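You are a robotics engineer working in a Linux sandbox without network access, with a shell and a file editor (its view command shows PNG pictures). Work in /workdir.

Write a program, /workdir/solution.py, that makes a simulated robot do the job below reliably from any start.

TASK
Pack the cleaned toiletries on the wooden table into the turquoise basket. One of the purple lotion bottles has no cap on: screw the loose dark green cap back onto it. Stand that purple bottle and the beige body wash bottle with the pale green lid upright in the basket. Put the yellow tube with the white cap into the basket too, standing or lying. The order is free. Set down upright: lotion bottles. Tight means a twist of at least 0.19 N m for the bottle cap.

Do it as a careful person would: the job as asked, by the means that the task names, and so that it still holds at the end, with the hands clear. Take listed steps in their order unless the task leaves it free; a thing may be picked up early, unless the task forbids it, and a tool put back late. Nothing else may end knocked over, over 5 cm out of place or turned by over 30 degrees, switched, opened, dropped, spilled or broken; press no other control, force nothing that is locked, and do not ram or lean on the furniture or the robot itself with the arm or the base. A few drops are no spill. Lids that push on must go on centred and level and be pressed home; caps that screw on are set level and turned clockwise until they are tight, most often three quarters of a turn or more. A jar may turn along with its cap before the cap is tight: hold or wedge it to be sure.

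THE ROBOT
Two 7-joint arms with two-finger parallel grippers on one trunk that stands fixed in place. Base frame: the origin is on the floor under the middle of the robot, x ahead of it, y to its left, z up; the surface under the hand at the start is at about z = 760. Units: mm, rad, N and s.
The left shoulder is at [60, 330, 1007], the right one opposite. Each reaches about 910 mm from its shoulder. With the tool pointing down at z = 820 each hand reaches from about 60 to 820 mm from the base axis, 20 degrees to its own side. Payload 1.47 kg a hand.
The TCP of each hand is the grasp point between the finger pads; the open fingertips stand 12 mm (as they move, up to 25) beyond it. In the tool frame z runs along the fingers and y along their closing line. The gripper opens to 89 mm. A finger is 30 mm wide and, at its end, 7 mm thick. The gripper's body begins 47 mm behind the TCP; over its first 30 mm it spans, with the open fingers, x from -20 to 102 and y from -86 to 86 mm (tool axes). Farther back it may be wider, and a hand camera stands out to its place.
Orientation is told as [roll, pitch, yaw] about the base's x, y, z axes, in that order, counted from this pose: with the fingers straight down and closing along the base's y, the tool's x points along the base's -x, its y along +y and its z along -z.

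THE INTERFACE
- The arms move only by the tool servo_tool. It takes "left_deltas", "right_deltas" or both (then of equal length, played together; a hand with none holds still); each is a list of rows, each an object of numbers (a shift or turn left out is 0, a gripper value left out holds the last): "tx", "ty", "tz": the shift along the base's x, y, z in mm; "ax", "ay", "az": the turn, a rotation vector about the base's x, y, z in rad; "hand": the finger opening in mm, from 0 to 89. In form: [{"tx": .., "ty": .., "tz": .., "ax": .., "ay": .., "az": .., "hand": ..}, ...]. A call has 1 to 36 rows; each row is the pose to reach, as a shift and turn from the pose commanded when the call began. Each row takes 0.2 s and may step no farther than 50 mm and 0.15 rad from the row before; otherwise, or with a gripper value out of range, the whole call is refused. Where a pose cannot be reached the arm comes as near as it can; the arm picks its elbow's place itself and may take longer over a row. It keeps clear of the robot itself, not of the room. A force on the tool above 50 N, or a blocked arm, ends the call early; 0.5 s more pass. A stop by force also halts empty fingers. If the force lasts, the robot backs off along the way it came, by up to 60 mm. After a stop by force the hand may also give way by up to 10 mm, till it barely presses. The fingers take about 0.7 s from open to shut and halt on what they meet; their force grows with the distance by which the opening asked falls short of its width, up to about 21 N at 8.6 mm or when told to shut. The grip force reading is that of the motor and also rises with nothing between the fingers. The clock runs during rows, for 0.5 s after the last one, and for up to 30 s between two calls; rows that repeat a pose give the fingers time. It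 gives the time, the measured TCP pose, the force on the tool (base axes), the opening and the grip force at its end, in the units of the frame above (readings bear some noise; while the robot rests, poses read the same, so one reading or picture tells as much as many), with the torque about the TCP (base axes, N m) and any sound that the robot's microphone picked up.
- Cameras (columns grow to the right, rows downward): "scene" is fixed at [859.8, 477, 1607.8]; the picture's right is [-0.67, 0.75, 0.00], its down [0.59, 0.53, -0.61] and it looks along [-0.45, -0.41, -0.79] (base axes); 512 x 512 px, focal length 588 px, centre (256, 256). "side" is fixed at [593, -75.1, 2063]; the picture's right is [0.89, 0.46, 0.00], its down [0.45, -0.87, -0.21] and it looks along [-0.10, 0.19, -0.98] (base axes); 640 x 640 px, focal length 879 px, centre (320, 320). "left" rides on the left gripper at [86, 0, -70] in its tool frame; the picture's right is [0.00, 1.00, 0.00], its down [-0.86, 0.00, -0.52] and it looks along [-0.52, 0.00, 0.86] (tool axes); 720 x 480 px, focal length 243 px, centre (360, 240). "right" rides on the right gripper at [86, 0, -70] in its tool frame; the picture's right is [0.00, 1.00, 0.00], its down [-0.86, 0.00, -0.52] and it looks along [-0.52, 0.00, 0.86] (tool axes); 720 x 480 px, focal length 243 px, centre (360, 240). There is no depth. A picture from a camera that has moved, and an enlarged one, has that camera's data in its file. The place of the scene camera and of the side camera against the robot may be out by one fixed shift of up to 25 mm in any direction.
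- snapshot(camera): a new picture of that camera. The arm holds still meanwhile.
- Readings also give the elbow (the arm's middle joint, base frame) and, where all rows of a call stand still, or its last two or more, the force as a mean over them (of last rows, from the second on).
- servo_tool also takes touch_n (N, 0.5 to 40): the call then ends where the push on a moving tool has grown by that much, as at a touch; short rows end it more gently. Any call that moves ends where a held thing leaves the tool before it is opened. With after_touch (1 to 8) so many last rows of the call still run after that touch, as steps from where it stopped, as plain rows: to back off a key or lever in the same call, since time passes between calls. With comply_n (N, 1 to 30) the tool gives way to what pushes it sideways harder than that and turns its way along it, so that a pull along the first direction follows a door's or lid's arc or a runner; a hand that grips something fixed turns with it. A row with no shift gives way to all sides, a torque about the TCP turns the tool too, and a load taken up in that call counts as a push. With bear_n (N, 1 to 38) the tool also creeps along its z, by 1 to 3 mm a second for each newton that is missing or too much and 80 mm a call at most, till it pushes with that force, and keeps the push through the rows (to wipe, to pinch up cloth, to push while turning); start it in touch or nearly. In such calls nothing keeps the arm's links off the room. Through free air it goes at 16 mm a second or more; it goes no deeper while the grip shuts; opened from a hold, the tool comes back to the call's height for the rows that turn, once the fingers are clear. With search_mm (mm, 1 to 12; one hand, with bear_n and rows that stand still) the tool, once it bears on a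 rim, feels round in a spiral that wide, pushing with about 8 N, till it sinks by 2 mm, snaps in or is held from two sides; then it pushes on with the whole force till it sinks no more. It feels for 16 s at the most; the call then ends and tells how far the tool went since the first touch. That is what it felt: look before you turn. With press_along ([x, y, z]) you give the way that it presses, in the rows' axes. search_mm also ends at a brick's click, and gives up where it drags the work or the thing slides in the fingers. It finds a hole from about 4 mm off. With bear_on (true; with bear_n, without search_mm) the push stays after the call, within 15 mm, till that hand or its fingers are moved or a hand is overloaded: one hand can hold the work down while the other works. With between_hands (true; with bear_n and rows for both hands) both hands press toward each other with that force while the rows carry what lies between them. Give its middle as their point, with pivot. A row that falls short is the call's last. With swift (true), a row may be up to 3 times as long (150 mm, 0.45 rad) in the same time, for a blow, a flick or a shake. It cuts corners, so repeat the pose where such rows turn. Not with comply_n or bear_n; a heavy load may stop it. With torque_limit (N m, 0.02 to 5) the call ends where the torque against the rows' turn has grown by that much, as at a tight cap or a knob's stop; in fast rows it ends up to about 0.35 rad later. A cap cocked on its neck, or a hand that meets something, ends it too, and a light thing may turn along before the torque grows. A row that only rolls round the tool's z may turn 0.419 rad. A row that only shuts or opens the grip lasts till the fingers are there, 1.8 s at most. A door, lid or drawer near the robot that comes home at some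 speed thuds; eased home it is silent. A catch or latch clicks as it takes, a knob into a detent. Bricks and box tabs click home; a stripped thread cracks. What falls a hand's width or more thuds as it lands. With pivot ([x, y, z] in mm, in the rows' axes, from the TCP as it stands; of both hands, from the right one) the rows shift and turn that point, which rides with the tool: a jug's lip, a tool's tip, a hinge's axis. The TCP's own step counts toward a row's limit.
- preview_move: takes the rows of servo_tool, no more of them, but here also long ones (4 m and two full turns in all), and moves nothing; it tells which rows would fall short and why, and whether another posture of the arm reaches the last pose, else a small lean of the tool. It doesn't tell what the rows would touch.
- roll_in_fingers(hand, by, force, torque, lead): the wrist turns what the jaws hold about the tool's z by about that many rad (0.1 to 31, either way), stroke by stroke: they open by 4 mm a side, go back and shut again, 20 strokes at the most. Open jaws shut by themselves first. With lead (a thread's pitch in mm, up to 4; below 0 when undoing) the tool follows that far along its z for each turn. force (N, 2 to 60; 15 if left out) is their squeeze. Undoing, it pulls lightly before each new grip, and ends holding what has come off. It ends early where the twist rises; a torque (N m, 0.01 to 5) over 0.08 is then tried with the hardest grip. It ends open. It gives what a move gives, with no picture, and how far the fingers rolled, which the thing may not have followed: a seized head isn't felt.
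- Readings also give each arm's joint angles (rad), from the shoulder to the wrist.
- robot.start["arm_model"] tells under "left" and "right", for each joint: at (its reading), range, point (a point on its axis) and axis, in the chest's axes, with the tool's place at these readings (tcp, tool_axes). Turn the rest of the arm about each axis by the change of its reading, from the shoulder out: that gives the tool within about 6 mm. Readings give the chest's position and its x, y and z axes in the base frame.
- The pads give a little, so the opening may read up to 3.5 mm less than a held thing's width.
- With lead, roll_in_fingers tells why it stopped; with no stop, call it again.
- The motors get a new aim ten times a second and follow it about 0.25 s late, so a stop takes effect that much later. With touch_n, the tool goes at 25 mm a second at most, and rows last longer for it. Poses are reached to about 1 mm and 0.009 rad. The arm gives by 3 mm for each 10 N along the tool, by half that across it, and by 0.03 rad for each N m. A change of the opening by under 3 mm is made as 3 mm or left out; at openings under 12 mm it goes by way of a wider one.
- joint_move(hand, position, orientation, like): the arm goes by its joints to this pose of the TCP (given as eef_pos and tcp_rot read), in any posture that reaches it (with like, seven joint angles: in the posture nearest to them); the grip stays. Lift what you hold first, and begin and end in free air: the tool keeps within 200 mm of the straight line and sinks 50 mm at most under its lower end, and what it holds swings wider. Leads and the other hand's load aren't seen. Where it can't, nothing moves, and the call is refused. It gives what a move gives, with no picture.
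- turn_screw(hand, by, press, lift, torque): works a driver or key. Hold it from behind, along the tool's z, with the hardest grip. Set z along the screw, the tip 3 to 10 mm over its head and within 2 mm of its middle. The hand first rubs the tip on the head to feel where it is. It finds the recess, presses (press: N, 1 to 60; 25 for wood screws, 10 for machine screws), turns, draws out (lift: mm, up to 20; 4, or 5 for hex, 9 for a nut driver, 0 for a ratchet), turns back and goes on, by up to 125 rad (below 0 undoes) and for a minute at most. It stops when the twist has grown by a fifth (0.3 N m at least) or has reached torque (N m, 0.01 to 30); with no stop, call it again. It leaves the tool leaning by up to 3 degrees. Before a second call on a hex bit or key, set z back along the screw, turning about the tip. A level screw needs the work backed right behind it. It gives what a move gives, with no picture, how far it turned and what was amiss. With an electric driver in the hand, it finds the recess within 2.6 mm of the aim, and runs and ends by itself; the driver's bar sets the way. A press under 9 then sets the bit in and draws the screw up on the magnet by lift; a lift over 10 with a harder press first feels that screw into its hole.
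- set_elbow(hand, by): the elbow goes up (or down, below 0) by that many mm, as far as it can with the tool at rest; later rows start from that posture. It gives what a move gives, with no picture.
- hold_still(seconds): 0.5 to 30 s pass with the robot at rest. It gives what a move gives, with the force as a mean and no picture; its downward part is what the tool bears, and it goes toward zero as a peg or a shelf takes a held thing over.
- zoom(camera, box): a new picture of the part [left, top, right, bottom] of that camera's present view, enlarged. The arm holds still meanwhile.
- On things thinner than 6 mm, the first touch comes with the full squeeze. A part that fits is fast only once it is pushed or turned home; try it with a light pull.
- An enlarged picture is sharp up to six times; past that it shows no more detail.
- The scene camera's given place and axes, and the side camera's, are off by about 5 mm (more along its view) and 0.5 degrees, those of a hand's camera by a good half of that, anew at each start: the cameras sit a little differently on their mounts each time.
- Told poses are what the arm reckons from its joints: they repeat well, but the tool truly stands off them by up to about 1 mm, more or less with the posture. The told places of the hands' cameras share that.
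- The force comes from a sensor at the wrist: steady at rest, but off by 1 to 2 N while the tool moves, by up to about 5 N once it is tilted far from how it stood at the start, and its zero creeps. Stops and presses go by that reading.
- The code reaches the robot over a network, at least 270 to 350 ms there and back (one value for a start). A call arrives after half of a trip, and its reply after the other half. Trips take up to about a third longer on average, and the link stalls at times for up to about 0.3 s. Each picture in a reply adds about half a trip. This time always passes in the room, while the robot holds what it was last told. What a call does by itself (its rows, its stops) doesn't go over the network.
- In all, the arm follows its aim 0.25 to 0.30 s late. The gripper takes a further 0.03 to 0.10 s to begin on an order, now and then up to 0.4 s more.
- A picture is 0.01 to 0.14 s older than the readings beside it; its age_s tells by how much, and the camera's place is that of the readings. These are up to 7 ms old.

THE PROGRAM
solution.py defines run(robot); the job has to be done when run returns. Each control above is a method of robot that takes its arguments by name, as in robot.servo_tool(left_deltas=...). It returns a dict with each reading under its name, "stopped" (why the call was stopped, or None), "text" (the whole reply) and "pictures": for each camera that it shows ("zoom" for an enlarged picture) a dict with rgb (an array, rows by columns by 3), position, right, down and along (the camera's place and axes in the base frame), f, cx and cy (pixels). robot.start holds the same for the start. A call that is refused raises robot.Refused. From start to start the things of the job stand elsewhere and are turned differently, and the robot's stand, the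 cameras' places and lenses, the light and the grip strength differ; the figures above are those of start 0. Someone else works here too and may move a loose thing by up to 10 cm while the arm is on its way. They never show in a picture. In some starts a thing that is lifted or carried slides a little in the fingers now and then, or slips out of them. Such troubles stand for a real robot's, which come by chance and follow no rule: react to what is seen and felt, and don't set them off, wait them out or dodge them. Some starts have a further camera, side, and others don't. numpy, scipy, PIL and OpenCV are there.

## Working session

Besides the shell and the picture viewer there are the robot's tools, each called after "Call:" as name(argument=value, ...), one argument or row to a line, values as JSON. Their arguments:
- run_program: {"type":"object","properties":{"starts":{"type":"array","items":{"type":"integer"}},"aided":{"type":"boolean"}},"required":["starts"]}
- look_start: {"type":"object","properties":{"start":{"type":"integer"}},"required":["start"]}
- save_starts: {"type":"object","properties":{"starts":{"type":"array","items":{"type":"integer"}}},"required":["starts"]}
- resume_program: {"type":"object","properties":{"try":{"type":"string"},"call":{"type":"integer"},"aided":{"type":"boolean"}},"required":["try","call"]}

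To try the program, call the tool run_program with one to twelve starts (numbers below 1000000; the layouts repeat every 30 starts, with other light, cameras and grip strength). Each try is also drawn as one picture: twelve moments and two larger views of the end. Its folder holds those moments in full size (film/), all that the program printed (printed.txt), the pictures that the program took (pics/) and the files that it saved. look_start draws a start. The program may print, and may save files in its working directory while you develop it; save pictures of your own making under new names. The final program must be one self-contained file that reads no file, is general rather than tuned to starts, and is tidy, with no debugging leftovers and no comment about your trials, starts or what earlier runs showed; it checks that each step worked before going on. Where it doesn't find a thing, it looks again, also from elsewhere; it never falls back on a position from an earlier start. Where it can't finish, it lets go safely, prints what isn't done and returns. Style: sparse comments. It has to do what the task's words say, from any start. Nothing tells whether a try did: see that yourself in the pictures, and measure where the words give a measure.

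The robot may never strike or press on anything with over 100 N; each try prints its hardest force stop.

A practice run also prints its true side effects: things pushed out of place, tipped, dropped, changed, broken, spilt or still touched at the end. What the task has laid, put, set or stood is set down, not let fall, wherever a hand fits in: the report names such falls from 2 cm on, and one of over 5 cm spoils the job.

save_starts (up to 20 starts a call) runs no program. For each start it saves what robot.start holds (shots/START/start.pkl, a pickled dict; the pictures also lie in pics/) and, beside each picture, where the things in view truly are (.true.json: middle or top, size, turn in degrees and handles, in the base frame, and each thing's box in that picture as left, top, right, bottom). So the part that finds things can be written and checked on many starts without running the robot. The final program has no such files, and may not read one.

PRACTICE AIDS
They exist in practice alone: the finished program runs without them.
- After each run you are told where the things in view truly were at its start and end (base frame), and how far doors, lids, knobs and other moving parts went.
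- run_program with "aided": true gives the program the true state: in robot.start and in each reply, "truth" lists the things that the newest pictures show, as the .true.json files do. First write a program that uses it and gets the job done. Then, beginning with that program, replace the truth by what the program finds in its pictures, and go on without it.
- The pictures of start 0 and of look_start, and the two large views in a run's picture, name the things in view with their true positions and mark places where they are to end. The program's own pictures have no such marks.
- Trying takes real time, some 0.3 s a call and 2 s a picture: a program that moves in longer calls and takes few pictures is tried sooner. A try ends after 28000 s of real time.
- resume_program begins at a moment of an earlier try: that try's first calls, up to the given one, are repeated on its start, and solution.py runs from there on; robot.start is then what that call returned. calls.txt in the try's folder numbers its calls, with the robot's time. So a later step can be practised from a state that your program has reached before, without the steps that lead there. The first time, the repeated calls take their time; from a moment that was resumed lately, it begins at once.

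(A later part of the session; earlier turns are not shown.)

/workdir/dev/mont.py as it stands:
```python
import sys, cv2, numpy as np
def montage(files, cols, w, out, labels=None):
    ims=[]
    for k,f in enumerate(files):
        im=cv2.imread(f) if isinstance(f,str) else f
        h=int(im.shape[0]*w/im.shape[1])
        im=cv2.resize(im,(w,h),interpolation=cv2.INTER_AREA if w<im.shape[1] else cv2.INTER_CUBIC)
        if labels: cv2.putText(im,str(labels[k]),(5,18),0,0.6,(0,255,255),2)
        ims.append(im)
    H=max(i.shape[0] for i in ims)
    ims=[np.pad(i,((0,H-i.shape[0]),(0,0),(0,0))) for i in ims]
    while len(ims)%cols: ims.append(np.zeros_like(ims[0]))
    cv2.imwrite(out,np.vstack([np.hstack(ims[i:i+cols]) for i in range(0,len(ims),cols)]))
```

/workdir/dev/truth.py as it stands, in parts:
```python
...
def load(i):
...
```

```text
truly, at the end (base frame, mm): slim lotion bottle middle [588.0, 34.0, 840.0], turned 173.0 degrees; basket top [665.0, 224.0, 764.0], turned -145.0 degrees; body wash bottle middle [585.0, -179.0, 821.0], turned 155.0 degrees; sun lotion tube middle [795.0, -216.0, 774.0], turned 143.0 degrees; plastic basket middle [665.0, 224.0, 800.0], turned -145.0 degrees; wipes pack flap middle [527.0, -453.0, 797.0], turned to -0.0 degrees (shut 0.0, open 176.0); wet wipe middle [528.0, -458.0, 783.0], its own corners [[608.0, -392.0, 783.0], [430.0, -422.0, 783.0], [437.0, -459.0, 784.0], [614.0, -429.0, 784.0]], 66% lying open; wipes pack middle [527.0, -454.0, 778.0], turned -170.0 degrees; body wash bottle lid middle [585.0, -179.0, 889.0], turned to -0.0 degrees (shut 0.0, open 150.0); bottle cap middle [490.0, -200.0, 775.0], turned -90.0 degrees
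truly, parts that move: body wash bottle lid turns from 0 (shut) to 150 (open) degrees: -0 at the start, -0 to -0 on the way, -0 at the end; wipes pack flap turns from 0 (shut) to 176 (open) degrees: -0 at the start, -0 to -0 on the way, -0 at the end; shampoo bottle lid turns from 0 (shut) to 150 (open) degrees: -0 at the start, -0 to -0 on the way, -0 at the end
jm left [ 330  400 1130] [-0.44 -1.03 -0.29  2.59  0.59  1.29 -1.33] [-0.414, -1.04, -0.307, 2.59, 0.574, 1.278, -1.312] [330.1, 399.9, 1129.7] 2.6 None []
jm right [ 330 -400 1130] [-0.44 -1.03 -0.29  2.59  0.59  1.29 -1.33] [-0.414, -1.035, -0.307, 2.587, 0.574, 1.279, -1.314] [330.3, -399.9, 1129.5] 5.7 None []
jm left [ 480  130 1080] [ 0.27 -0.05  0.17  1.77  0.01  1.42  1.83] [0.211, -0.047, 0.225, 1.77, 0.012, 1.417, 1.834] [480.5, 129.7, 1079.9] 10.8 None []
jm left [ 720  170 1070] [ 0.19  0.24  0.05  1.72 -0.06  0.51  0.08] [0.145, 0.246, 0.105, 1.721, -0.084, 0.517, 0.087] [720.2, 170.2, 1069.8] 14.2 None []
jm left [ 330  400 1130] [-0.44 -1.03 -0.29  2.59  0.59  1.29 -1.33] [-0.415, -1.042, -0.304, 2.59, 0.572, 1.274, -1.309] [329.9, 400.4, 1130.1] 17.3 None []
jm right [ 480 -130 1080] [ 0.27 -0.05  0.17  1.77  0.01  1.42  1.83] [0.213, -0.045, 0.223, 1.765, 0.012, 1.422, 1.827] [480.2, -130.2, 1080.4] 22.4 None []
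jm right [ 720 -170 1070] [ 0.19  0.24  0.05  1.72 -0.06  0.51  0.08] [0.143, 0.246, 0.106, 1.723, -0.084, 0.513, 0.084] [720.5, -170.8, 1070.0] 25.9 None []
jm right [ 795. -216. 1000.] [ 0.18  0.51 -0.04  1.56  0.04  0.37 -0.03] [0.18, 0.511, -0.03, 1.562, 0.04, 0.368, -0.03] [794.9, -216.2, 1000.1] 28.5 None []
jm right [ 490. -200.  970.] [-0.04 -0.07  0.32  2.11  0.03  1.1  -0.08] [0.077, -0.068, 0.213, 2.105, 0.017, 1.107, -0.065] [489.7, -199.8, 970.8] 30.9 None []
jm right [ 330 -400 1130] [-0.44 -1.03 -0.29  2.59  0.59  1.29 -1.33] [-0.412, -1.037, -0.305, 2.588, 0.572, 1.276, -1.314] [330.7, -399.9, 1129.7] 34.6 None []

start 6: the program ran to its end; ended at 35 s after 18 calls; force stops 0; side effects: none; picture: runs/006_start6/film.png
truly, at the start (base frame, mm): slim lotion bottle middle [571.0, -206.0, 840.0], turned -29.0 degrees; basket top [769.0, 337.0, 764.0], turned 138.0 degrees; body wash bottle middle [332.0, 246.0, 821.0], turned 4.0 degrees; sun lotion tube middle [893.0, -184.0, 774.0], turned 109.0 degrees; plastic basket middle [769.0, 337.0, 800.0], turned 138.0 degrees; body wash bottle lid middle [332.0, 246.0, 889.0], turned to -0.0 degrees (shut 0.0, open 150.0); bottle cap middle [490.0, -100.0, 775.0], turned -90.0 degrees; wipes pack flap middle [527.0, -353.0, 797.0], turned to -0.0 degrees (shut 0.0, open 176.0); wet wipe middle [528.0, -358.0, 783.0], its own corners [[608.0, -292.0, 783.0], [430.0, -322.0, 783.0], [437.0, -359.0, 784.0], [614.0, -329.0, 784.0]], 66% lying open; wipes pack middle [527.0, -354.0, 778.0], turned -170.0 degrees
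truly, at the end (base frame, mm): slim lotion bottle middle [571.0, -206.0, 840.0], turned -29.0 degrees; basket top [769.0, 337.0, 764.0], turned 138.0 degrees; body wash bottle middle [332.0, 246.0, 821.0], turned 4.0 degrees; sun lotion tube middle [893.0, -184.0, 774.0], turned 109.0 degrees; plastic basket middle [769.0, 337.0, 800.0], turned 138.0 degrees; body wash bottle lid middle [332.0, 246.0, 889.0], turned to -0.0 degrees (shut 0.0, open 150.0); wipes pack flap middle [527.0, -353.0, 797.0], turned to -0.0 degrees (shut 0.0, open 176.0); wet wipe middle [528.0, -358.0, 783.0], its own corners [[608.0, -292.0, 783.0], [430.0, -322.0, 783.0], [437.0, -359.0, 784.0], [614.0, -329.0, 784.0]], 66% lying open; wipes pack middle [527.0, -354.0, 778.0], turned -170.0 degrees
truly, parts that move: body wash bottle lid turns from 0 (shut) to 150 (open) degrees: -0 at the start, -0 to -0 on the way, -0 at the end; wipes pack flap turns from 0 (shut) to 176 (open) degrees: -0 at the start, -0 to -0 on the way, -0 at the end; shampoo bottle lid turns from 0 (shut) to 150 (open) degrees: -0 at the start, -0 to -0 on the way, -0 at the end
jm left [ 330  400 1130] [-0.44 -1.03 -0.29  2.59  0.59  1.29 -1.33] [-0.412, -1.037, -0.305, 2.588, 0.571, 1.278, -1.309] [330.1, 400.0, 1129.7] 2.5 None []
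jm right [ 330 -400 1130] [-0.44 -1.03 -0.29  2.59  0.59  1.29 -1.33] [-0.412, -1.038, -0.305, 2.588, 0.571, 1.276, -1.311] [329.8, -400.0, 1129.6] 5.7 None []
jm left [ 480  130 1080] [ 0.27 -0.05  0.17  1.77  0.01  1.42  1.83] [0.216, -0.051, 0.222, 1.773, 0.01, 1.415, 1.834] [479.8, 129.4, 1079.9] 10.8 None []
jm left [ 720  170 1070] [ 0.19  0.24  0.05  1.72 -0.06  0.51  0.08] [0.147, 0.246, 0.103, 1.721, -0.079, 0.518, 0.082] [719.6, 170.0, 1069.5] 14.5 None []
jm left [ 330  400 1130] [-0.44 -1.03 -0.29  2.59  0.59  1.29 -1.33] [-0.414, -1.044, -0.302, 2.592, 0.571, 1.272, -1.309] [329.9, 399.8, 1129.9] 17.6 None []
jm right [ 480 -130 1080] [ 0.27 -0.05  0.17  1.77  0.01  1.42  1.83] [0.239, -0.045, 0.199, 1.768, 0.009, 1.421, 1.831] [480.1, -130.3, 1079.9] 22.8 None []
jm right [ 720 -170 1070] [ 0.19  0.24  0.05  1.72 -0.06  0.51  0.08] [0.183, 0.243, 0.065, 1.724, -0.077, 0.515, 0.082] [719.7, -170.3, 1069.9] 26.5 None []
jm right [ 848. -192. 1000.] [ 0.2   0.74 -0.04  1.2   0.05  0.51 -0.03] [0.197, 0.738, -0.037, 1.194, 0.044, 0.515, -0.024] [848.2, -191.9, 999.5] 28.7 None []
jm right [ 490. -100.  970.] [ 0.81  0.06 -0.32  1.96  0.02  1.12  0.13] [0.74, 0.059, -0.253, 1.965, 0.012, 1.119, 0.133] [489.5, -99.8, 969.6] 31.4 None []
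jm right [ 330 -400 1130] [-0.44 -1.03 -0.29  2.59  0.59  1.29 -1.33] [-0.414, -1.04, -0.307, 2.592, 0.574, 1.276, -1.316] [329.9, -400.0, 1129.4] 34.6 None []

start 8: the program ran to its end; ended at 36 s after 18 calls; force stops 0; side effects: none; picture: runs/006_start8/film.png
truly, at the start (base frame, mm): slim lotion bottle middle [710.0, 147.0, 840.0], turned 135.0 degrees; basket top [733.0, 362.0, 764.0], turned 1.0 degrees; body wash bottle middle [444.0, 218.0, 821.0], turned -111.0 degrees; sun lotion tube middle [633.0, 95.0, 774.0], turned 164.0 degrees; plastic basket middle [733.0, 362.0, 800.0], turned 1.0 degrees; body wash bottle lid middle [444.0, 218.0, 889.0], turned to -0.0 degrees (shut 0.0, open 150.0); bottle cap middle [540.0, -100.0, 775.0], turned -90.0 degrees; sponge middle [700.0, 570.0, 776.0]; tube cap middle [649.0, 155.0, 780.0], turned 164.0 degrees; nail brush middle [680.0, 690.0, 777.0], turned -15.0 degrees
truly, at the end (base frame, mm): slim lotion bottle middle [710.0, 147.0, 840.0], turned 135.0 degrees; basket top [733.0, 362.0, 764.0], turned 1.0 degrees; body wash bottle middle [444.0, 218.0, 821.0], turned -111.0 degrees; sun lotion tube middle [633.0, 95.0, 774.0], turned 164.0 degrees; plastic basket middle [733.0, 362.0, 800.0], turned 1.0 degrees; body wash bottle lid middle [444.0, 218.0, 889.0], turned to -0.0 degrees (shut 0.0, open 150.0); wipes pack flap middle [577.0, -353.0, 797.0], turned to -0.0 degrees (shut 0.0, open 176.0); wet wipe middle [578.0, -358.0, 783.0], its own corners [[658.0, -292.0, 783.0], [480.0, -322.0, 783.0], [487.0, -359.0, 784.0], [664.0, -329.0, 784.0]], 66% lying open; wipes pack middle [577.0, -353.0, 778.0], turned -170.0 degrees
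truly, parts that move: body wash bottle lid turns from 0 (shut) to 150 (open) degrees: -0 at the start, -0 to -0 on the way, -0 at the end; wipes pack flap turns from 0 (shut) to 176 (open) degrees: -0 at the start, -0 to -0 on the way, -0 at the end; shampoo bottle lid turns from 0 (shut) to 150 (open) degrees: -0 at the start, -0 to -0 on the way, -0 at the end
jm left [ 330  400 1130] [-0.44 -1.03 -0.29  2.59  0.59  1.29 -1.33] [-0.408, -1.04, -0.311, 2.59, 0.572, 1.276, -1.314] [329.8, 399.8, 1130.1] 5.4 None []
jm right [ 330 -400 1130] [-0.44 -1.03 -0.29  2.59  0.59  1.29 -1.33] [-0.421, -1.04, -0.304, 2.59, 0.578, 1.279, -1.312] [329.4, -400.1, 1130.1] 7.8 None []
jm left [ 480  130 1080] [ 0.27 -0.05  0.17  1.77  0.01  1.42  1.83] [0.208, -0.047, 0.229, 1.766, 0.01, 1.421, 1.833] [480.6, 130.2, 1080.6] 12.9 None []
jm left [ 720  170 1070] [ 0.19  0.24  0.05  1.72 -0.06  0.51  0.08] [0.168, 0.244, 0.08, 1.721, -0.073, 0.515, 0.082] [720.2, 169.8, 1070.4] 16.4 None []
jm left [ 330  400 1130] [-0.44 -1.03 -0.29  2.59  0.59  1.29 -1.33] [-0.414, -1.04, -0.304, 2.588, 0.572, 1.276, -1.309] [329.9, 400.0, 1130.5] 19.5 None []
jm right [ 480 -130 1080] [ 0.27 -0.05  0.17  1.77  0.01  1.42  1.83] [0.222, -0.051, 0.215, 1.775, 0.012, 1.412, 1.827] [480.0, -129.6, 1079.9] 24.6 None []
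jm right [ 720 -170 1070] [ 0.19  0.24  0.05  1.72 -0.06  0.51  0.08] [0.152, 0.244, 0.098, 1.723, -0.084, 0.515, 0.091] [720.0, -169.9, 1070.2] 28.1 None []
jm right [ 633.   95. 1000.] [ 0.67  0.41 -0.04  1.72  0.04  0.32 -0.03] [0.663, 0.412, -0.026, 1.71, 0.024, 0.325, -0.014] [632.8, 96.2, 999.3] 30.3 None []
jm right [ 540. -100.  970.] [ 0.58  0.21 -0.14  1.78  0.03  1.16  0.08] [0.552, 0.208, -0.117, 1.775, 0.026, 1.162, 0.077] [540.2, -100.9, 970.5] 33.0 None []
jm right [ 330 -400 1130] [-0.44 -1.03 -0.29  2.59  0.59  1.29 -1.33] [-0.415, -1.042, -0.304, 2.592, 0.574, 1.274, -1.314] [329.9, -399.7, 1129.6] 36.2 None []

start 11: the program ran to its end; ended at 36 s after 18 calls; force stops 0; side effects: none; picture: runs/006_start11/film.png
truly, at the start (base frame, mm): slim lotion bottle middle [710.0, -53.0, 840.0], turned -30.0 degrees; basket top [771.0, 377.0, 764.0], turned 157.0 degrees; body wash bottle middle [462.0, 21.0, 821.0], turned -68.0 degrees; sun lotion tube middle [967.0, 151.0, 774.0], turned 98.0 degrees; plastic basket middle [771.0, 377.0, 800.0], turned 157.0 degrees; body wash bottle lid middle [462.0, 21.0, 889.0], turned to -0.0 degrees (shut 0.0, open 150.0); wipes pack flap middle [627.0, -353.0, 797.0], turned to -0.0 degrees (shut 0.0, open 176.0); wet wipe middle [628.0, -358.0, 783.0], its own corners [[708.0, -292.0, 783.0], [530.0, -322.0, 783.0], [537.0, -359.0, 784.0], [714.0, -329.0, 784.0]], 66% lying open; wipes pack middle [627.0, -354.0, 778.0], turned -170.0 degrees
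truly, at the end (base frame, mm): slim lotion bottle middle [710.0, -53.0, 840.0], turned -30.0 degrees; basket top [771.0, 377.0, 764.0], turned 157.0 degrees; body wash bottle middle [462.0, 21.0, 821.0], turned -68.0 degrees; sun lotion tube middle [967.0, 151.0, 774.0], turned 98.0 degrees; plastic basket middle [771.0, 377.0, 800.0], turned 157.0 degrees; wipes pack flap middle [627.0, -353.0, 797.0], turned to -0.0 degrees (shut 0.0, open 176.0)
truly, parts that move: body wash bottle lid turns from 0 (shut) to 150 (open) degrees: -0 at the start, -0 to -0 on the way, -0 at the end; wipes pack flap turns from 0 (shut) to 176 (open) degrees: -0 at the start, -0 to -0 on the way, -0 at the end; shampoo bottle lid turns from 0 (shut) to 150 (open) degrees: -0 at the start, -0 to -0 on the way, -0 at the end
jm left [ 330  400 1130] [-0.44 -1.03 -0.29  2.59  0.59  1.29 -1.33] [-0.412, -1.037, -0.304, 2.587, 0.572, 1.278, -1.311] [330.3, 400.0, 1129.9] 2.8 None []
jm right [ 330 -400 1130] [-0.44 -1.03 -0.29  2.59  0.59  1.29 -1.33] [-0.41, -1.038, -0.305, 2.588, 0.567, 1.278, -1.307] [329.6, -400.0, 1129.5] 8.0 None []
jm left [ 480  130 1080] [ 0.27 -0.05  0.17  1.77  0.01  1.42  1.83] [0.211, -0.049, 0.225, 1.772, 0.014, 1.417, 1.827] [479.6, 130.1, 1079.2] 13.1 None []
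jm left [ 720  170 1070] [ 0.19  0.24  0.05  1.72 -0.06  0.51  0.08] [0.155, 0.243, 0.096, 1.726, -0.087, 0.51, 0.089] [719.9, 169.5, 1070.0] 16.6 None []
jm left [ 330  400 1130] [-0.44 -1.03 -0.29  2.59  0.59  1.29 -1.33] [-0.415, -1.045, -0.304, 2.592, 0.571, 1.274, -1.309] [329.1, 399.8, 1130.3] 19.7 None []
jm right [ 480 -130 1080] [ 0.27 -0.05  0.17  1.77  0.01  1.42  1.83] [0.236, -0.051, 0.202, 1.775, 0.012, 1.414, 1.833] [479.7, -129.9, 1079.9] 24.8 None []
jm right [ 720 -170 1070] [ 0.19  0.24  0.05  1.72 -0.06  0.51  0.08] [0.155, 0.246, 0.093, 1.723, -0.077, 0.511, 0.08] [720.6, -170.3, 1070.0] 28.2 None []
jm right [ 767.   45. 1000.] [ 0.51  0.74 -0.04  1.2   0.05  0.51 -0.03] [0.51, 0.735, -0.033, 1.201, 0.044, 0.508, -0.028] [766.8, 44.9, 1000.3] 30.4 None []
jm right [ 590. -100.  970.] [ 0.36  0.37  0.06  1.56 -0.02  1.22  0.08] [0.358, 0.36, 0.059, 1.567, -0.017, 1.208, 0.072] [589.9, -100.2, 970.2] 32.8 None []
jm right [ 330 -400 1130] [-0.44 -1.03 -0.29  2.59  0.59  1.29 -1.33] [-0.41, -1.042, -0.309, 2.592, 0.574, 1.272, -1.314] [329.9, -399.8, 1130.0] 35.9 None []

start 13: the program ran to its end; ended at 34 s after 18 calls; force stops 0; side effects: none; picture: runs/006_start13/film.png
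truly, at the start (base frame, mm): slim lotion bottle middle [857.0, -168.0, 840.0], turned 65.0 degrees; basket top [746.0, 186.0, 764.0], turned -152.0 degrees; body wash bottle middle [502.0, -107.0, 821.0], turned 66.0 degrees; sun lotion tube middle [807.0, -156.0, 774.0], turned 146.0 degrees; plastic basket middle [746.0, 186.0, 800.0], turned -152.0 degrees; body wash bottle lid middle [502.0, -107.0, 889.0], turned to -0.0 degrees (shut 0.0, open 150.0); bottle cap middle [590.0, -150.0, 775.0], turned -90.0 degrees; wipes pack flap middle [627.0, -403.0, 797.0], turned to -0.0 degrees (shut 0.0, open 176.0); wet wipe middle [628.0, -408.0, 783.0], its own corners [[708.0, -342.0, 783.0], [530.0, -372.0, 783.0], [537.0, -409.0, 784.0], [714.0, -379.0, 784.0]], 66% lying open; wipes pack middle [627.0, -404.0, 778.0], turned -170.0 degrees
truly, at the end (base frame, mm): slim lotion bottle middle [857.0, -168.0, 840.0], turned 65.0 degrees; basket top [746.0, 186.0, 764.0], turned -152.0 degrees; body wash bottle middle [502.0, -107.0, 821.0], turned 66.0 degrees; sun lotion tube middle [807.0, -156.0, 774.0], turned 146.0 degrees; plastic basket middle [746.0, 186.0, 800.0], turned -152.0 degrees; body wash bottle lid middle [502.0, -107.0, 889.0], turned to -0.0 degrees (shut 0.0, open 150.0); wipes pack flap middle [627.0, -403.0, 797.0], turned to -0.0 degrees (shut 0.0, open 176.0)
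truly, parts that move: body wash bottle lid turns from 0 (shut) to 150 (open) degrees: -0 at the start, -0 to -0 on the way, -0 at the end; wipes pack flap turns from 0 (shut) to 176 (open) degrees: -0 at the start, -0 to -0 on the way, -0 at the end; shampoo bottle lid turns from 0 (shut) to 150 (open) degrees: -0 at the start, -0 to -0 on the way, -0 at the end
jm left [ 330  400 1130] [-0.44 -1.03 -0.29  2.59  0.59  1.29 -1.33] [-0.414, -1.042, -0.307, 2.592, 0.574, 1.276, -1.314] [329.5, 400.2, 1130.3] 2.3 None []
jm right [ 330 -400 1130] [-0.44 -1.03 -0.29  2.59  0.59  1.29 -1.33] [-0.414, -1.037, -0.305, 2.587, 0.571, 1.278, -1.312] [329.8, -400.6, 1129.8] 5.3 None []
jm left [ 480  130 1080] [ 0.27 -0.05  0.17  1.77  0.01  1.42  1.83] [0.202, -0.045, 0.234, 1.766, 0.012, 1.421, 1.827] [480.3, 129.6, 1080.3] 10.5 None []
jm left [ 720  170 1070] [ 0.19  0.24  0.05  1.72 -0.06  0.51  0.08] [0.15, 0.244, 0.099, 1.723, -0.087, 0.515, 0.091] [719.9, 170.1, 1069.7] 14.0 None []
jm left [ 330  400 1130] [-0.44 -1.03 -0.29  2.59  0.59  1.29 -1.33] [-0.415, -1.042, -0.302, 2.59, 0.569, 1.278, -1.312] [329.4, 399.9, 1129.8] 17.1 None []
jm right [ 480 -130 1080] [ 0.27 -0.05  0.17  1.77  0.01  1.42  1.83] [0.199, -0.044, 0.241, 1.765, 0.009, 1.422, 1.833] [480.4, -129.5, 1080.0] 22.2 None []
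jm right [ 720 -170 1070] [ 0.19  0.24  0.05  1.72 -0.06  0.51  0.08] [0.143, 0.246, 0.108, 1.721, -0.087, 0.517, 0.087] [720.7, -170.2, 1069.9] 25.7 None []
jm right [ 807. -156. 1000.] [ 0.26  0.6  -0.04  1.42  0.04  0.42 -0.03] [0.257, 0.597, -0.035, 1.424, 0.045, 0.424, -0.026] [806.8, -155.6, 1000.0] 27.9 None []
jm right [ 590. -150.  970.] [ 0.34  0.3  -0.02  1.65  0.01  1.19 -0.03] [0.325, 0.297, 0.005, 1.655, -0.003, 1.189, -0.019] [589.6, -149.8, 970.4] 30.3 None []
jm right [ 330 -400 1130] [-0.44 -1.03 -0.29  2.59  0.59  1.29 -1.33] [-0.417, -1.04, -0.305, 2.59, 0.574, 1.276, -1.316] [329.7, -400.6, 1129.9] 33.4 None []

start 14: the program ran to its end; ended at 34 s after 18 calls; force stops 0; side effects: none; picture: runs/006_start14/film.png
truly, at the start (base frame, mm): slim lotion bottle middle [736.0, -222.0, 840.0], turned 159.0 degrees; basket top [686.0, 276.0, 764.0], turned -56.0 degrees; body wash bottle middle [543.0, -206.0, 821.0], turned -4.0 degrees; sun lotion tube middle [569.0, -158.0, 774.0], turned -82.0 degrees; plastic basket middle [686.0, 276.0, 800.0], turned -56.0 degrees; wipes pack flap middle [527.0, -403.0, 797.0], turned to -0.0 degrees (shut 0.0, open 176.0); wet wipe middle [528.0, -408.0, 783.0], its own corners [[608.0, -342.0, 783.0], [430.0, -372.0, 783.0], [437.0, -409.0, 784.0], [614.0, -379.0, 784.0]], 66% lying open; wipes pack middle [527.0, -404.0, 778.0], turned -170.0 degrees
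truly, at the end (base frame, mm): slim lotion bottle middle [736.0, -222.0, 840.0], turned 159.0 degrees; basket top [686.0, 276.0, 764.0], turned -56.0 degrees; body wash bottle middle [543.0, -206.0, 821.0], turned -4.0 degrees; sun lotion tube middle [569.0, -158.0, 774.0], turned -82.0 degrees; plastic basket middle [686.0, 276.0, 800.0], turned -56.0 degrees; body wash bottle lid middle [543.0, -206.0, 889.0], turned to -0.0 degrees (shut 0.0, open 150.0); wipes pack flap middle [527.0, -403.0, 797.0], turned to -0.0 degrees (shut 0.0, open 176.0); wet wipe middle [528.0, -408.0, 783.0], its own corners [[608.0, -342.0, 783.0], [430.0, -372.0, 783.0], [437.0, -409.0, 784.0], [614.0, -379.0, 784.0]], 66% lying open; wipes pack middle [527.0, -404.0, 778.0], turned -170.0 degrees
truly, parts that move: wipes pack flap turns from 0 (shut) to 176 (open) degrees: -0 at the start, -0 to -0 on the way, -0 at the end; body wash bottle lid turns from 0 (shut) to 150 (open) degrees: -0 at the start, -0 to -0 on the way, -0 at the end; shampoo bottle lid turns from 0 (shut) to 150 (open) degrees: -0 at the start, -0 to -0 on the way, -0 at the end
jm left [ 330  400 1130] [-0.44 -1.03 -0.29  2.59  0.59  1.29 -1.33] [-0.412, -1.038, -0.307, 2.587, 0.569, 1.279, -1.312] [329.3, 400.4, 1130.3] 2.6 None []
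jm right [ 330 -400 1130] [-0.44 -1.03 -0.29  2.59  0.59  1.29 -1.33] [-0.41, -1.04, -0.307, 2.588, 0.571, 1.278, -1.312] [329.8, -399.6, 1129.6] 7.7 None []
jm left [ 480  130 1080] [ 0.27 -0.05  0.17  1.77  0.01  1.42  1.83] [0.241, -0.045, 0.197, 1.766, 0.009, 1.421, 1.836] [480.0, 129.6, 1079.8] 12.7 None []
jm left [ 720  170 1070] [ 0.19  0.24  0.05  1.72 -0.06  0.51  0.08] [0.157, 0.243, 0.091, 1.724, -0.082, 0.513, 0.091] [719.9, 170.3, 1070.0] 16.1 None []
jm left [ 330  400 1130] [-0.44 -1.03 -0.29  2.59  0.59  1.29 -1.33] [-0.414, -1.045, -0.304, 2.592, 0.571, 1.274, -1.312] [329.6, 399.9, 1129.8] 19.1 None []
jm right [ 480 -130 1080] [ 0.27 -0.05  0.17  1.77  0.01  1.42  1.83] [0.206, -0.047, 0.232, 1.77, 0.01, 1.415, 1.833] [480.4, -129.7, 1079.5] 24.1 None []
jm right [ 720 -170 1070] [ 0.19  0.24  0.05  1.72 -0.06  0.51  0.08] [0.148, 0.246, 0.101, 1.721, -0.08, 0.515, 0.082] [720.3, -170.1, 1069.4] 27.5 None []
jm right [ 569. -158. 1000.] [ 0.27 -0.14  0.06  2.42  0.03  0.16 -0.03] [0.185, -0.145, 0.148, 2.426, 0.073, 0.157, -0.054] [569.0, -158.1, 1000.1] 29.7 None []
REFUSED right [951.0, -12.0, 970] it found no way there; nothing moved
jm right [ 330 -400 1130] [-0.44 -1.03 -0.29  2.59  0.59  1.29 -1.33] [-0.414, -1.042, -0.307, 2.59, 0.572, 1.274, -1.316] [329.8, -400.5, 1130.0] 33.5 None []

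start 17: the program ran to its end; ended at 37 s after 18 calls; force stops 0; side effects: none; picture: runs/006_start17/film.png
truly, at the start (base frame, mm): slim lotion bottle middle [694.0, -279.0, 840.0], turned -90.0 degrees; basket top [750.0, 167.0, 764.0], turned 136.0 degrees; body wash bottle middle [442.0, -41.0, 821.0], turned 57.0 degrees; sun lotion tube middle [910.0, 18.0, 774.0], turned 146.0 degrees; plastic basket middle [750.0, 167.0, 800.0], turned 136.0 degrees; body wash bottle lid middle [442.0, -41.0, 889.0], turned to -0.0 degrees (shut 0.0, open 150.0)
truly, at the end (base frame, mm): slim lotion bottle middle [694.0, -279.0, 840.0], turned -90.0 degrees; basket top [750.0, 167.0, 764.0], turned 136.0 degrees; body wash bottle middle [442.0, -41.0, 821.0], turned 57.0 degrees; sun lotion tube middle [910.0, 18.0, 774.0], turned 146.0 degrees; plastic basket middle [750.0, 167.0, 800.0], turned 136.0 degrees; wipes pack flap middle [577.0, -453.0, 797.0], turned to -0.0 degrees (shut 0.0, open 176.0); wet wipe middle [578.0, -458.0, 783.0], its own corners [[658.0, -392.0, 783.0], [480.0, -422.0, 783.0], [487.0, -459.0, 784.0], [664.0, -429.0, 784.0]], 66% lying open; wipes pack middle [577.0, -453.0, 778.0], turned -170.0 degrees; body wash bottle lid middle [442.0, -41.0, 889.0], turned to -0.0 degrees (shut 0.0, open 150.0)
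truly, parts that move: body wash bottle lid turns from 0 (shut) to 150 (open) degrees: -0 at the start, -0 to -0 on the way, -0 at the end; wipes pack flap turns from 0 (shut) to 176 (open) degrees: -0 at the start, -0 to -0 on the way, -0 at the end; shampoo bottle lid turns from 0 (shut) to 150 (open) degrees: -0 at the start, -0 to -0 on the way, -0 at the end
jm left [ 330  400 1130] [-0.44 -1.03 -0.29  2.59  0.59  1.29 -1.33] [-0.417, -1.042, -0.304, 2.592, 0.574, 1.276, -1.311] [329.5, 400.2, 1129.9] 2.3 None []
jm right [ 330 -400 1130] [-0.44 -1.03 -0.29  2.59  0.59  1.29 -1.33] [-0.414, -1.038, -0.304, 2.588, 0.572, 1.278, -1.311] [330.2, -399.9, 1130.1] 7.4 None []
jm left [ 480  130 1080] [ 0.27 -0.05  0.17  1.77  0.01  1.42  1.83] [0.206, -0.045, 0.23, 1.766, 0.014, 1.421, 1.831] [480.0, 129.4, 1079.9] 12.4 None []
jm left [ 720  170 1070] [ 0.19  0.24  0.05  1.72 -0.06  0.51  0.08] [0.157, 0.246, 0.091, 1.723, -0.075, 0.513, 0.08] [720.0, 170.3, 1069.3] 15.9 None []
jm left [ 330  400 1130] [-0.44 -1.03 -0.29  2.59  0.59  1.29 -1.33] [-0.412, -1.038, -0.304, 2.587, 0.571, 1.278, -1.309] [330.1, 399.7, 1130.2] 19.0 None []
jm right [ 480 -130 1080] [ 0.27 -0.05  0.17  1.77  0.01  1.42  1.83] [0.209, -0.044, 0.23, 1.766, 0.007, 1.421, 1.834] [480.2, -129.5, 1079.8] 24.0 None []
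jm right [ 720 -170 1070] [ 0.19  0.24  0.05  1.72 -0.06  0.51  0.08] [0.171, 0.244, 0.077, 1.721, -0.072, 0.517, 0.08] [720.0, -170.5, 1070.0] 27.4 None []
jm right [ 800.  -27. 1000.] [ 0.42  0.74 -0.04  1.2   0.05  0.51 -0.03] [0.408, 0.735, -0.033, 1.197, 0.045, 0.511, -0.03] [800.8, -28.3, 1000.4] 30.5 None []
jm right [ 540. -200.  970.] [ 0.15  0.09  0.12  1.92 -0.01  1.13 -0.08] [0.175, 0.094, 0.093, 1.922, -0.007, 1.129, -0.082] [540.2, -199.4, 969.5] 33.8 None []
jm right [ 330 -400 1130] [-0.44 -1.03 -0.29  2.59  0.59  1.29 -1.33] [-0.414, -1.042, -0.304, 2.592, 0.572, 1.276, -1.311] [330.0, -399.8, 1129.5] 36.7 None []

start 26: the program ran to its end; ended at 35 s after 18 calls; force stops 0; side effects: none; picture: runs/006_start26/film.png
truly, at the start (base frame, mm): slim lotion bottle middle [652.0, -150.0, 840.0], turned 147.0 degrees; basket top [476.0, 137.0, 764.0], turned -84.0 degrees; body wash bottle middle [255.0, -106.0, 821.0], turned -30.0 degrees; sun lotion tube middle [741.0, 103.0, 774.0], turned 19.0 degrees; plastic basket middle [476.0, 137.0, 800.0], turned -84.0 degrees; body wash bottle lid middle [255.0, -106.0, 889.0], turned to -0.0 degrees (shut 0.0, open 150.0); bottle cap middle [390.0, -100.0, 775.0], turned -90.0 degrees; wipes pack flap middle [427.0, -353.0, 797.0], turned to -0.0 degrees (shut 0.0, open 176.0); wet wipe middle [428.0, -358.0, 783.0], its own corners [[508.0, -292.0, 783.0], [330.0, -322.0, 783.0], [337.0, -359.0, 784.0], [514.0, -329.0, 784.0]], 66% lying open; wipes pack middle [427.0, -353.0, 778.0], turned -170.0 degrees; bottle cap middle [840.0, -247.0, 932.0], turned -90.0 degrees; shampoo bottle lid middle [854.0, -66.0, 915.0], turned to -0.0 degrees (shut 0.0, open 150.0); tall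 lotion bottle middle [840.0, -247.0, 846.0], turned -90.0 degrees
truly, at the end (base frame, mm): slim lotion bottle middle [652.0, -150.0, 840.0], turned 147.0 degrees; basket top [476.0, 137.0, 764.0], turned -84.0 degrees; body wash bottle middle [255.0, -106.0, 821.0], turned -30.0 degrees; sun lotion tube middle [741.0, 103.0, 774.0], turned 19.0 degrees; plastic basket middle [476.0, 137.0, 800.0], turned -84.0 degrees; wipes pack flap middle [427.0, -353.0, 797.0], turned to -0.0 degrees (shut 0.0, open 176.0); wet wipe middle [428.0, -358.0, 783.0], its own corners [[508.0, -292.0, 783.0], [330.0, -322.0, 783.0], [337.0, -359.0, 784.0], [514.0, -329.0, 784.0]], 66% lying open; wipes pack middle [427.0, -353.0, 778.0], turned -170.0 degrees; body wash bottle lid middle [255.0, -106.0, 889.0], turned to -0.0 degrees (shut 0.0, open 150.0)
truly, parts that move: body wash bottle lid turns from 0 (shut) to 150 (open) degrees: -0 at the start, -0 to -0 on the way, -0 at the end; wipes pack flap turns from 0 (shut) to 176 (open) degrees: -0 at the start, -0 to -0 on the way, -0 at the end; shampoo bottle lid turns from 0 (shut) to 150 (open) degrees: -0 at the start, -0 to -0 on the way, -0 at the end
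jm left [ 330  400 1130] [-0.44 -1.03 -0.29  2.59  0.59  1.29 -1.33] [-0.414, -1.04, -0.305, 2.588, 0.572, 1.278, -1.311] [329.8, 400.3, 1130.1] 2.8 None []
jm right [ 330 -400 1130] [-0.44 -1.03 -0.29  2.59  0.59  1.29 -1.33] [-0.414, -1.042, -0.304, 2.588, 0.567, 1.278, -1.311] [329.2, -400.1, 1129.5] 6.1 None []
jm left [ 480  130 1080] [ 0.27 -0.05  0.17  1.77  0.01  1.42  1.83] [0.222, -0.052, 0.216, 1.777, 0.01, 1.412, 1.833] [479.5, 130.1, 1079.6] 11.2 None []
jm left [ 720  170 1070] [ 0.19  0.24  0.05  1.72 -0.06  0.51  0.08] [0.159, 0.246, 0.091, 1.723, -0.072, 0.513, 0.08] [720.4, 169.8, 1069.7] 14.8 None []
jm left [ 330  400 1130] [-0.44 -1.03 -0.29  2.59  0.59  1.29 -1.33] [-0.412, -1.038, -0.305, 2.587, 0.572, 1.278, -1.312] [329.9, 400.2, 1130.6] 17.9 None []
jm right [ 480 -130 1080] [ 0.27 -0.05  0.17  1.77  0.01  1.42  1.83] [0.215, -0.047, 0.223, 1.77, 0.01, 1.417, 1.831] [480.4, -129.4, 1079.5] 23.0 None []
jm right [ 720 -170 1070] [ 0.19  0.24  0.05  1.72 -0.06  0.51  0.08] [0.147, 0.248, 0.103, 1.717, -0.089, 0.522, 0.093] [720.2, -170.1, 1069.7] 26.6 None []
jm right [ 735.   99. 1000.] [ 0.59  0.74 -0.04  1.2   0.05  0.51 -0.03] [0.59, 0.738, -0.033, 1.192, 0.028, 0.518, -0.012] [734.5, 100.4, 999.7] 28.8 None []
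jm right [ 390. -100.  970.] [ 0.69 -0.22 -0.08  2.27 -0.02  1.1   0.28] [0.639, -0.229, -0.026, 2.274, -0.007, 1.093, 0.262] [389.4, -99.9, 970.0] 31.6 None []
jm right [ 330 -400 1130] [-0.44 -1.03 -0.29  2.59  0.59  1.29 -1.33] [-0.415, -1.042, -0.304, 2.59, 0.574, 1.278, -1.316] [329.6, -400.1, 1130.1] 34.9 None []

start 29: the program ran to its end; ended at 34 s after 18 calls; force stops 0; side effects: none; picture: runs/006_start29/film.png
truly, at the start (base frame, mm): slim lotion bottle middle [722.0, -22.0, 840.0], turned 3.0 degrees; basket top [698.0, 217.0, 764.0], turned 62.0 degrees; body wash bottle middle [424.0, -62.0, 821.0], turned 116.0 degrees; sun lotion tube middle [913.0, -146.0, 774.0], turned 52.0 degrees; plastic basket middle [698.0, 217.0, 800.0], turned 62.0 degrees; body wash bottle lid middle [424.0, -62.0, 889.0], turned to -0.0 degrees (shut 0.0, open 150.0); bottle cap middle [540.0, -200.0, 775.0], turned -90.0 degrees
truly, at the end (base frame, mm): slim lotion bottle middle [722.0, -22.0, 840.0], turned 3.0 degrees; basket top [698.0, 217.0, 764.0], turned 62.0 degrees; body wash bottle middle [424.0, -62.0, 821.0], turned 116.0 degrees; sun lotion tube middle [913.0, -146.0, 774.0], turned 52.0 degrees; plastic basket middle [698.0, 217.0, 800.0], turned 62.0 degrees; wipes pack flap middle [577.0, -453.0, 797.0], turned to -0.0 degrees (shut 0.0, open 176.0); body wash bottle lid middle [424.0, -62.0, 889.0], turned to -0.0 degrees (shut 0.0, open 150.0); wet wipe middle [578.0, -458.0, 783.0], its own corners [[658.0, -392.0, 783.0], [480.0, -422.0, 783.0], [487.0, -459.0, 784.0], [664.0, -429.0, 784.0]], 66% lying open; wipes pack middle [577.0, -454.0, 778.0], turned -170.0 degrees
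truly, parts that move: body wash bottle lid turns from 0 (shut) to 150 (open) degrees: -0 at the start, -0 to -0 on the way, -0 at the end; wipes pack flap turns from 0 (shut) to 176 (open) degrees: -0 at the start, -0 to -0 on the way, -0 at the end; shampoo bottle lid turns from 0 (shut) to 150 (open) degrees: -0 at the start, -0 to -0 on the way, -0 at the end
jm left [ 330  400 1130] [-0.44 -1.03 -0.29  2.59  0.59  1.29 -1.33] [-0.41, -1.038, -0.307, 2.587, 0.569, 1.278, -1.309] [329.8, 400.0, 1130.3] 2.6 None []
jm right [ 330 -400 1130] [-0.44 -1.03 -0.29  2.59  0.59  1.29 -1.33] [-0.414, -1.038, -0.307, 2.588, 0.574, 1.274, -1.309] [330.2, -400.9, 1130.5] 5.3 None []
jm left [ 480  130 1080] [ 0.27 -0.05  0.17  1.77  0.01  1.42  1.83] [0.236, -0.049, 0.202, 1.772, 0.01, 1.417, 1.833] [479.4, 129.7, 1079.9] 10.4 None []
jm left [ 720  170 1070] [ 0.19  0.24  0.05  1.72 -0.06  0.51  0.08] [0.164, 0.246, 0.086, 1.723, -0.087, 0.517, 0.094] [720.1, 170.1, 1069.7] 13.9 None []
jm left [ 330  400 1130] [-0.44 -1.03 -0.29  2.59  0.59  1.29 -1.33] [-0.415, -1.042, -0.305, 2.59, 0.576, 1.276, -1.318] [329.7, 400.0, 1130.0] 17.1 None []
jm right [ 480 -130 1080] [ 0.27 -0.05  0.17  1.77  0.01  1.42  1.83] [0.236, -0.049, 0.202, 1.772, 0.01, 1.417, 1.833] [479.9, -129.8, 1079.8] 22.2 None []
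jm right [ 720 -170 1070] [ 0.19  0.24  0.05  1.72 -0.06  0.51  0.08] [0.168, 0.248, 0.08, 1.719, -0.07, 0.518, 0.075] [720.3, -170.0, 1069.8] 25.8 None []
jm right [ 842. -161. 1000.] [ 0.24  0.74 -0.04  1.2   0.05  0.51 -0.03] [0.232, 0.74, -0.03, 1.189, 0.042, 0.518, -0.023] [842.6, -160.8, 999.9] 28.0 None []
jm right [ 540. -200.  970.] [ 0.15  0.09  0.12  1.92 -0.01  1.13 -0.08] [0.173, 0.089, 0.096, 1.929, -0.012, 1.122, -0.073] [539.6, -199.8, 969.7] 30.5 None []
jm right [ 330 -400 1130] [-0.44 -1.03 -0.29  2.59  0.59  1.29 -1.33] [-0.412, -1.038, -0.307, 2.59, 0.572, 1.276, -1.312] [329.9, -400.1, 1129.5] 33.5 None []
```

```bash
cd /workdir; cat > dev/data.py <<'E'
import pickle, glob, numpy as np, re
def survey(i):
    out,T=pickle.load(open(glob.glob(f'/workdir/runs/006_start{i}/survey.pkl')[0],'rb'))
    D={}
    for t in T:
        if t['name']=='bottle cap' and t['centre'][2]>800: continue
        D[t['name']]=t
    if 'bottle cap' not in D:
        w=D['wipes pack']['centre']; D['bottle cap']=dict(centre=[round((w[0]-37)/10)*10,round((w[1]+253)/10)*10,775],yaw=0,tilt=0)
    return out,D
SURVEYS=[1,2,3,5,6,8,11,13,14,17,26,29]
E
cat > /tmp/a.py <<'E'
import sys; sys.path.insert(0,'/workdir/dev')
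from mont import *; from data import *
ims=[];L=[]
for i in(2,14):
    o,D=survey(i)
    o=[x for x in o if x[0]!='start' and not(x[0]=='park' and x[1]=='left')][:6]
    ims+=[x[2]['rgb'][...,::-1].copy() for x in o]; L+=[f'{i} {x[0]} {x[1]}' for x in o]
montage(ims,3,520,'/workdir/view/a.png',L)
E
python3 /tmp/a.py
```

```text
(no output)
```

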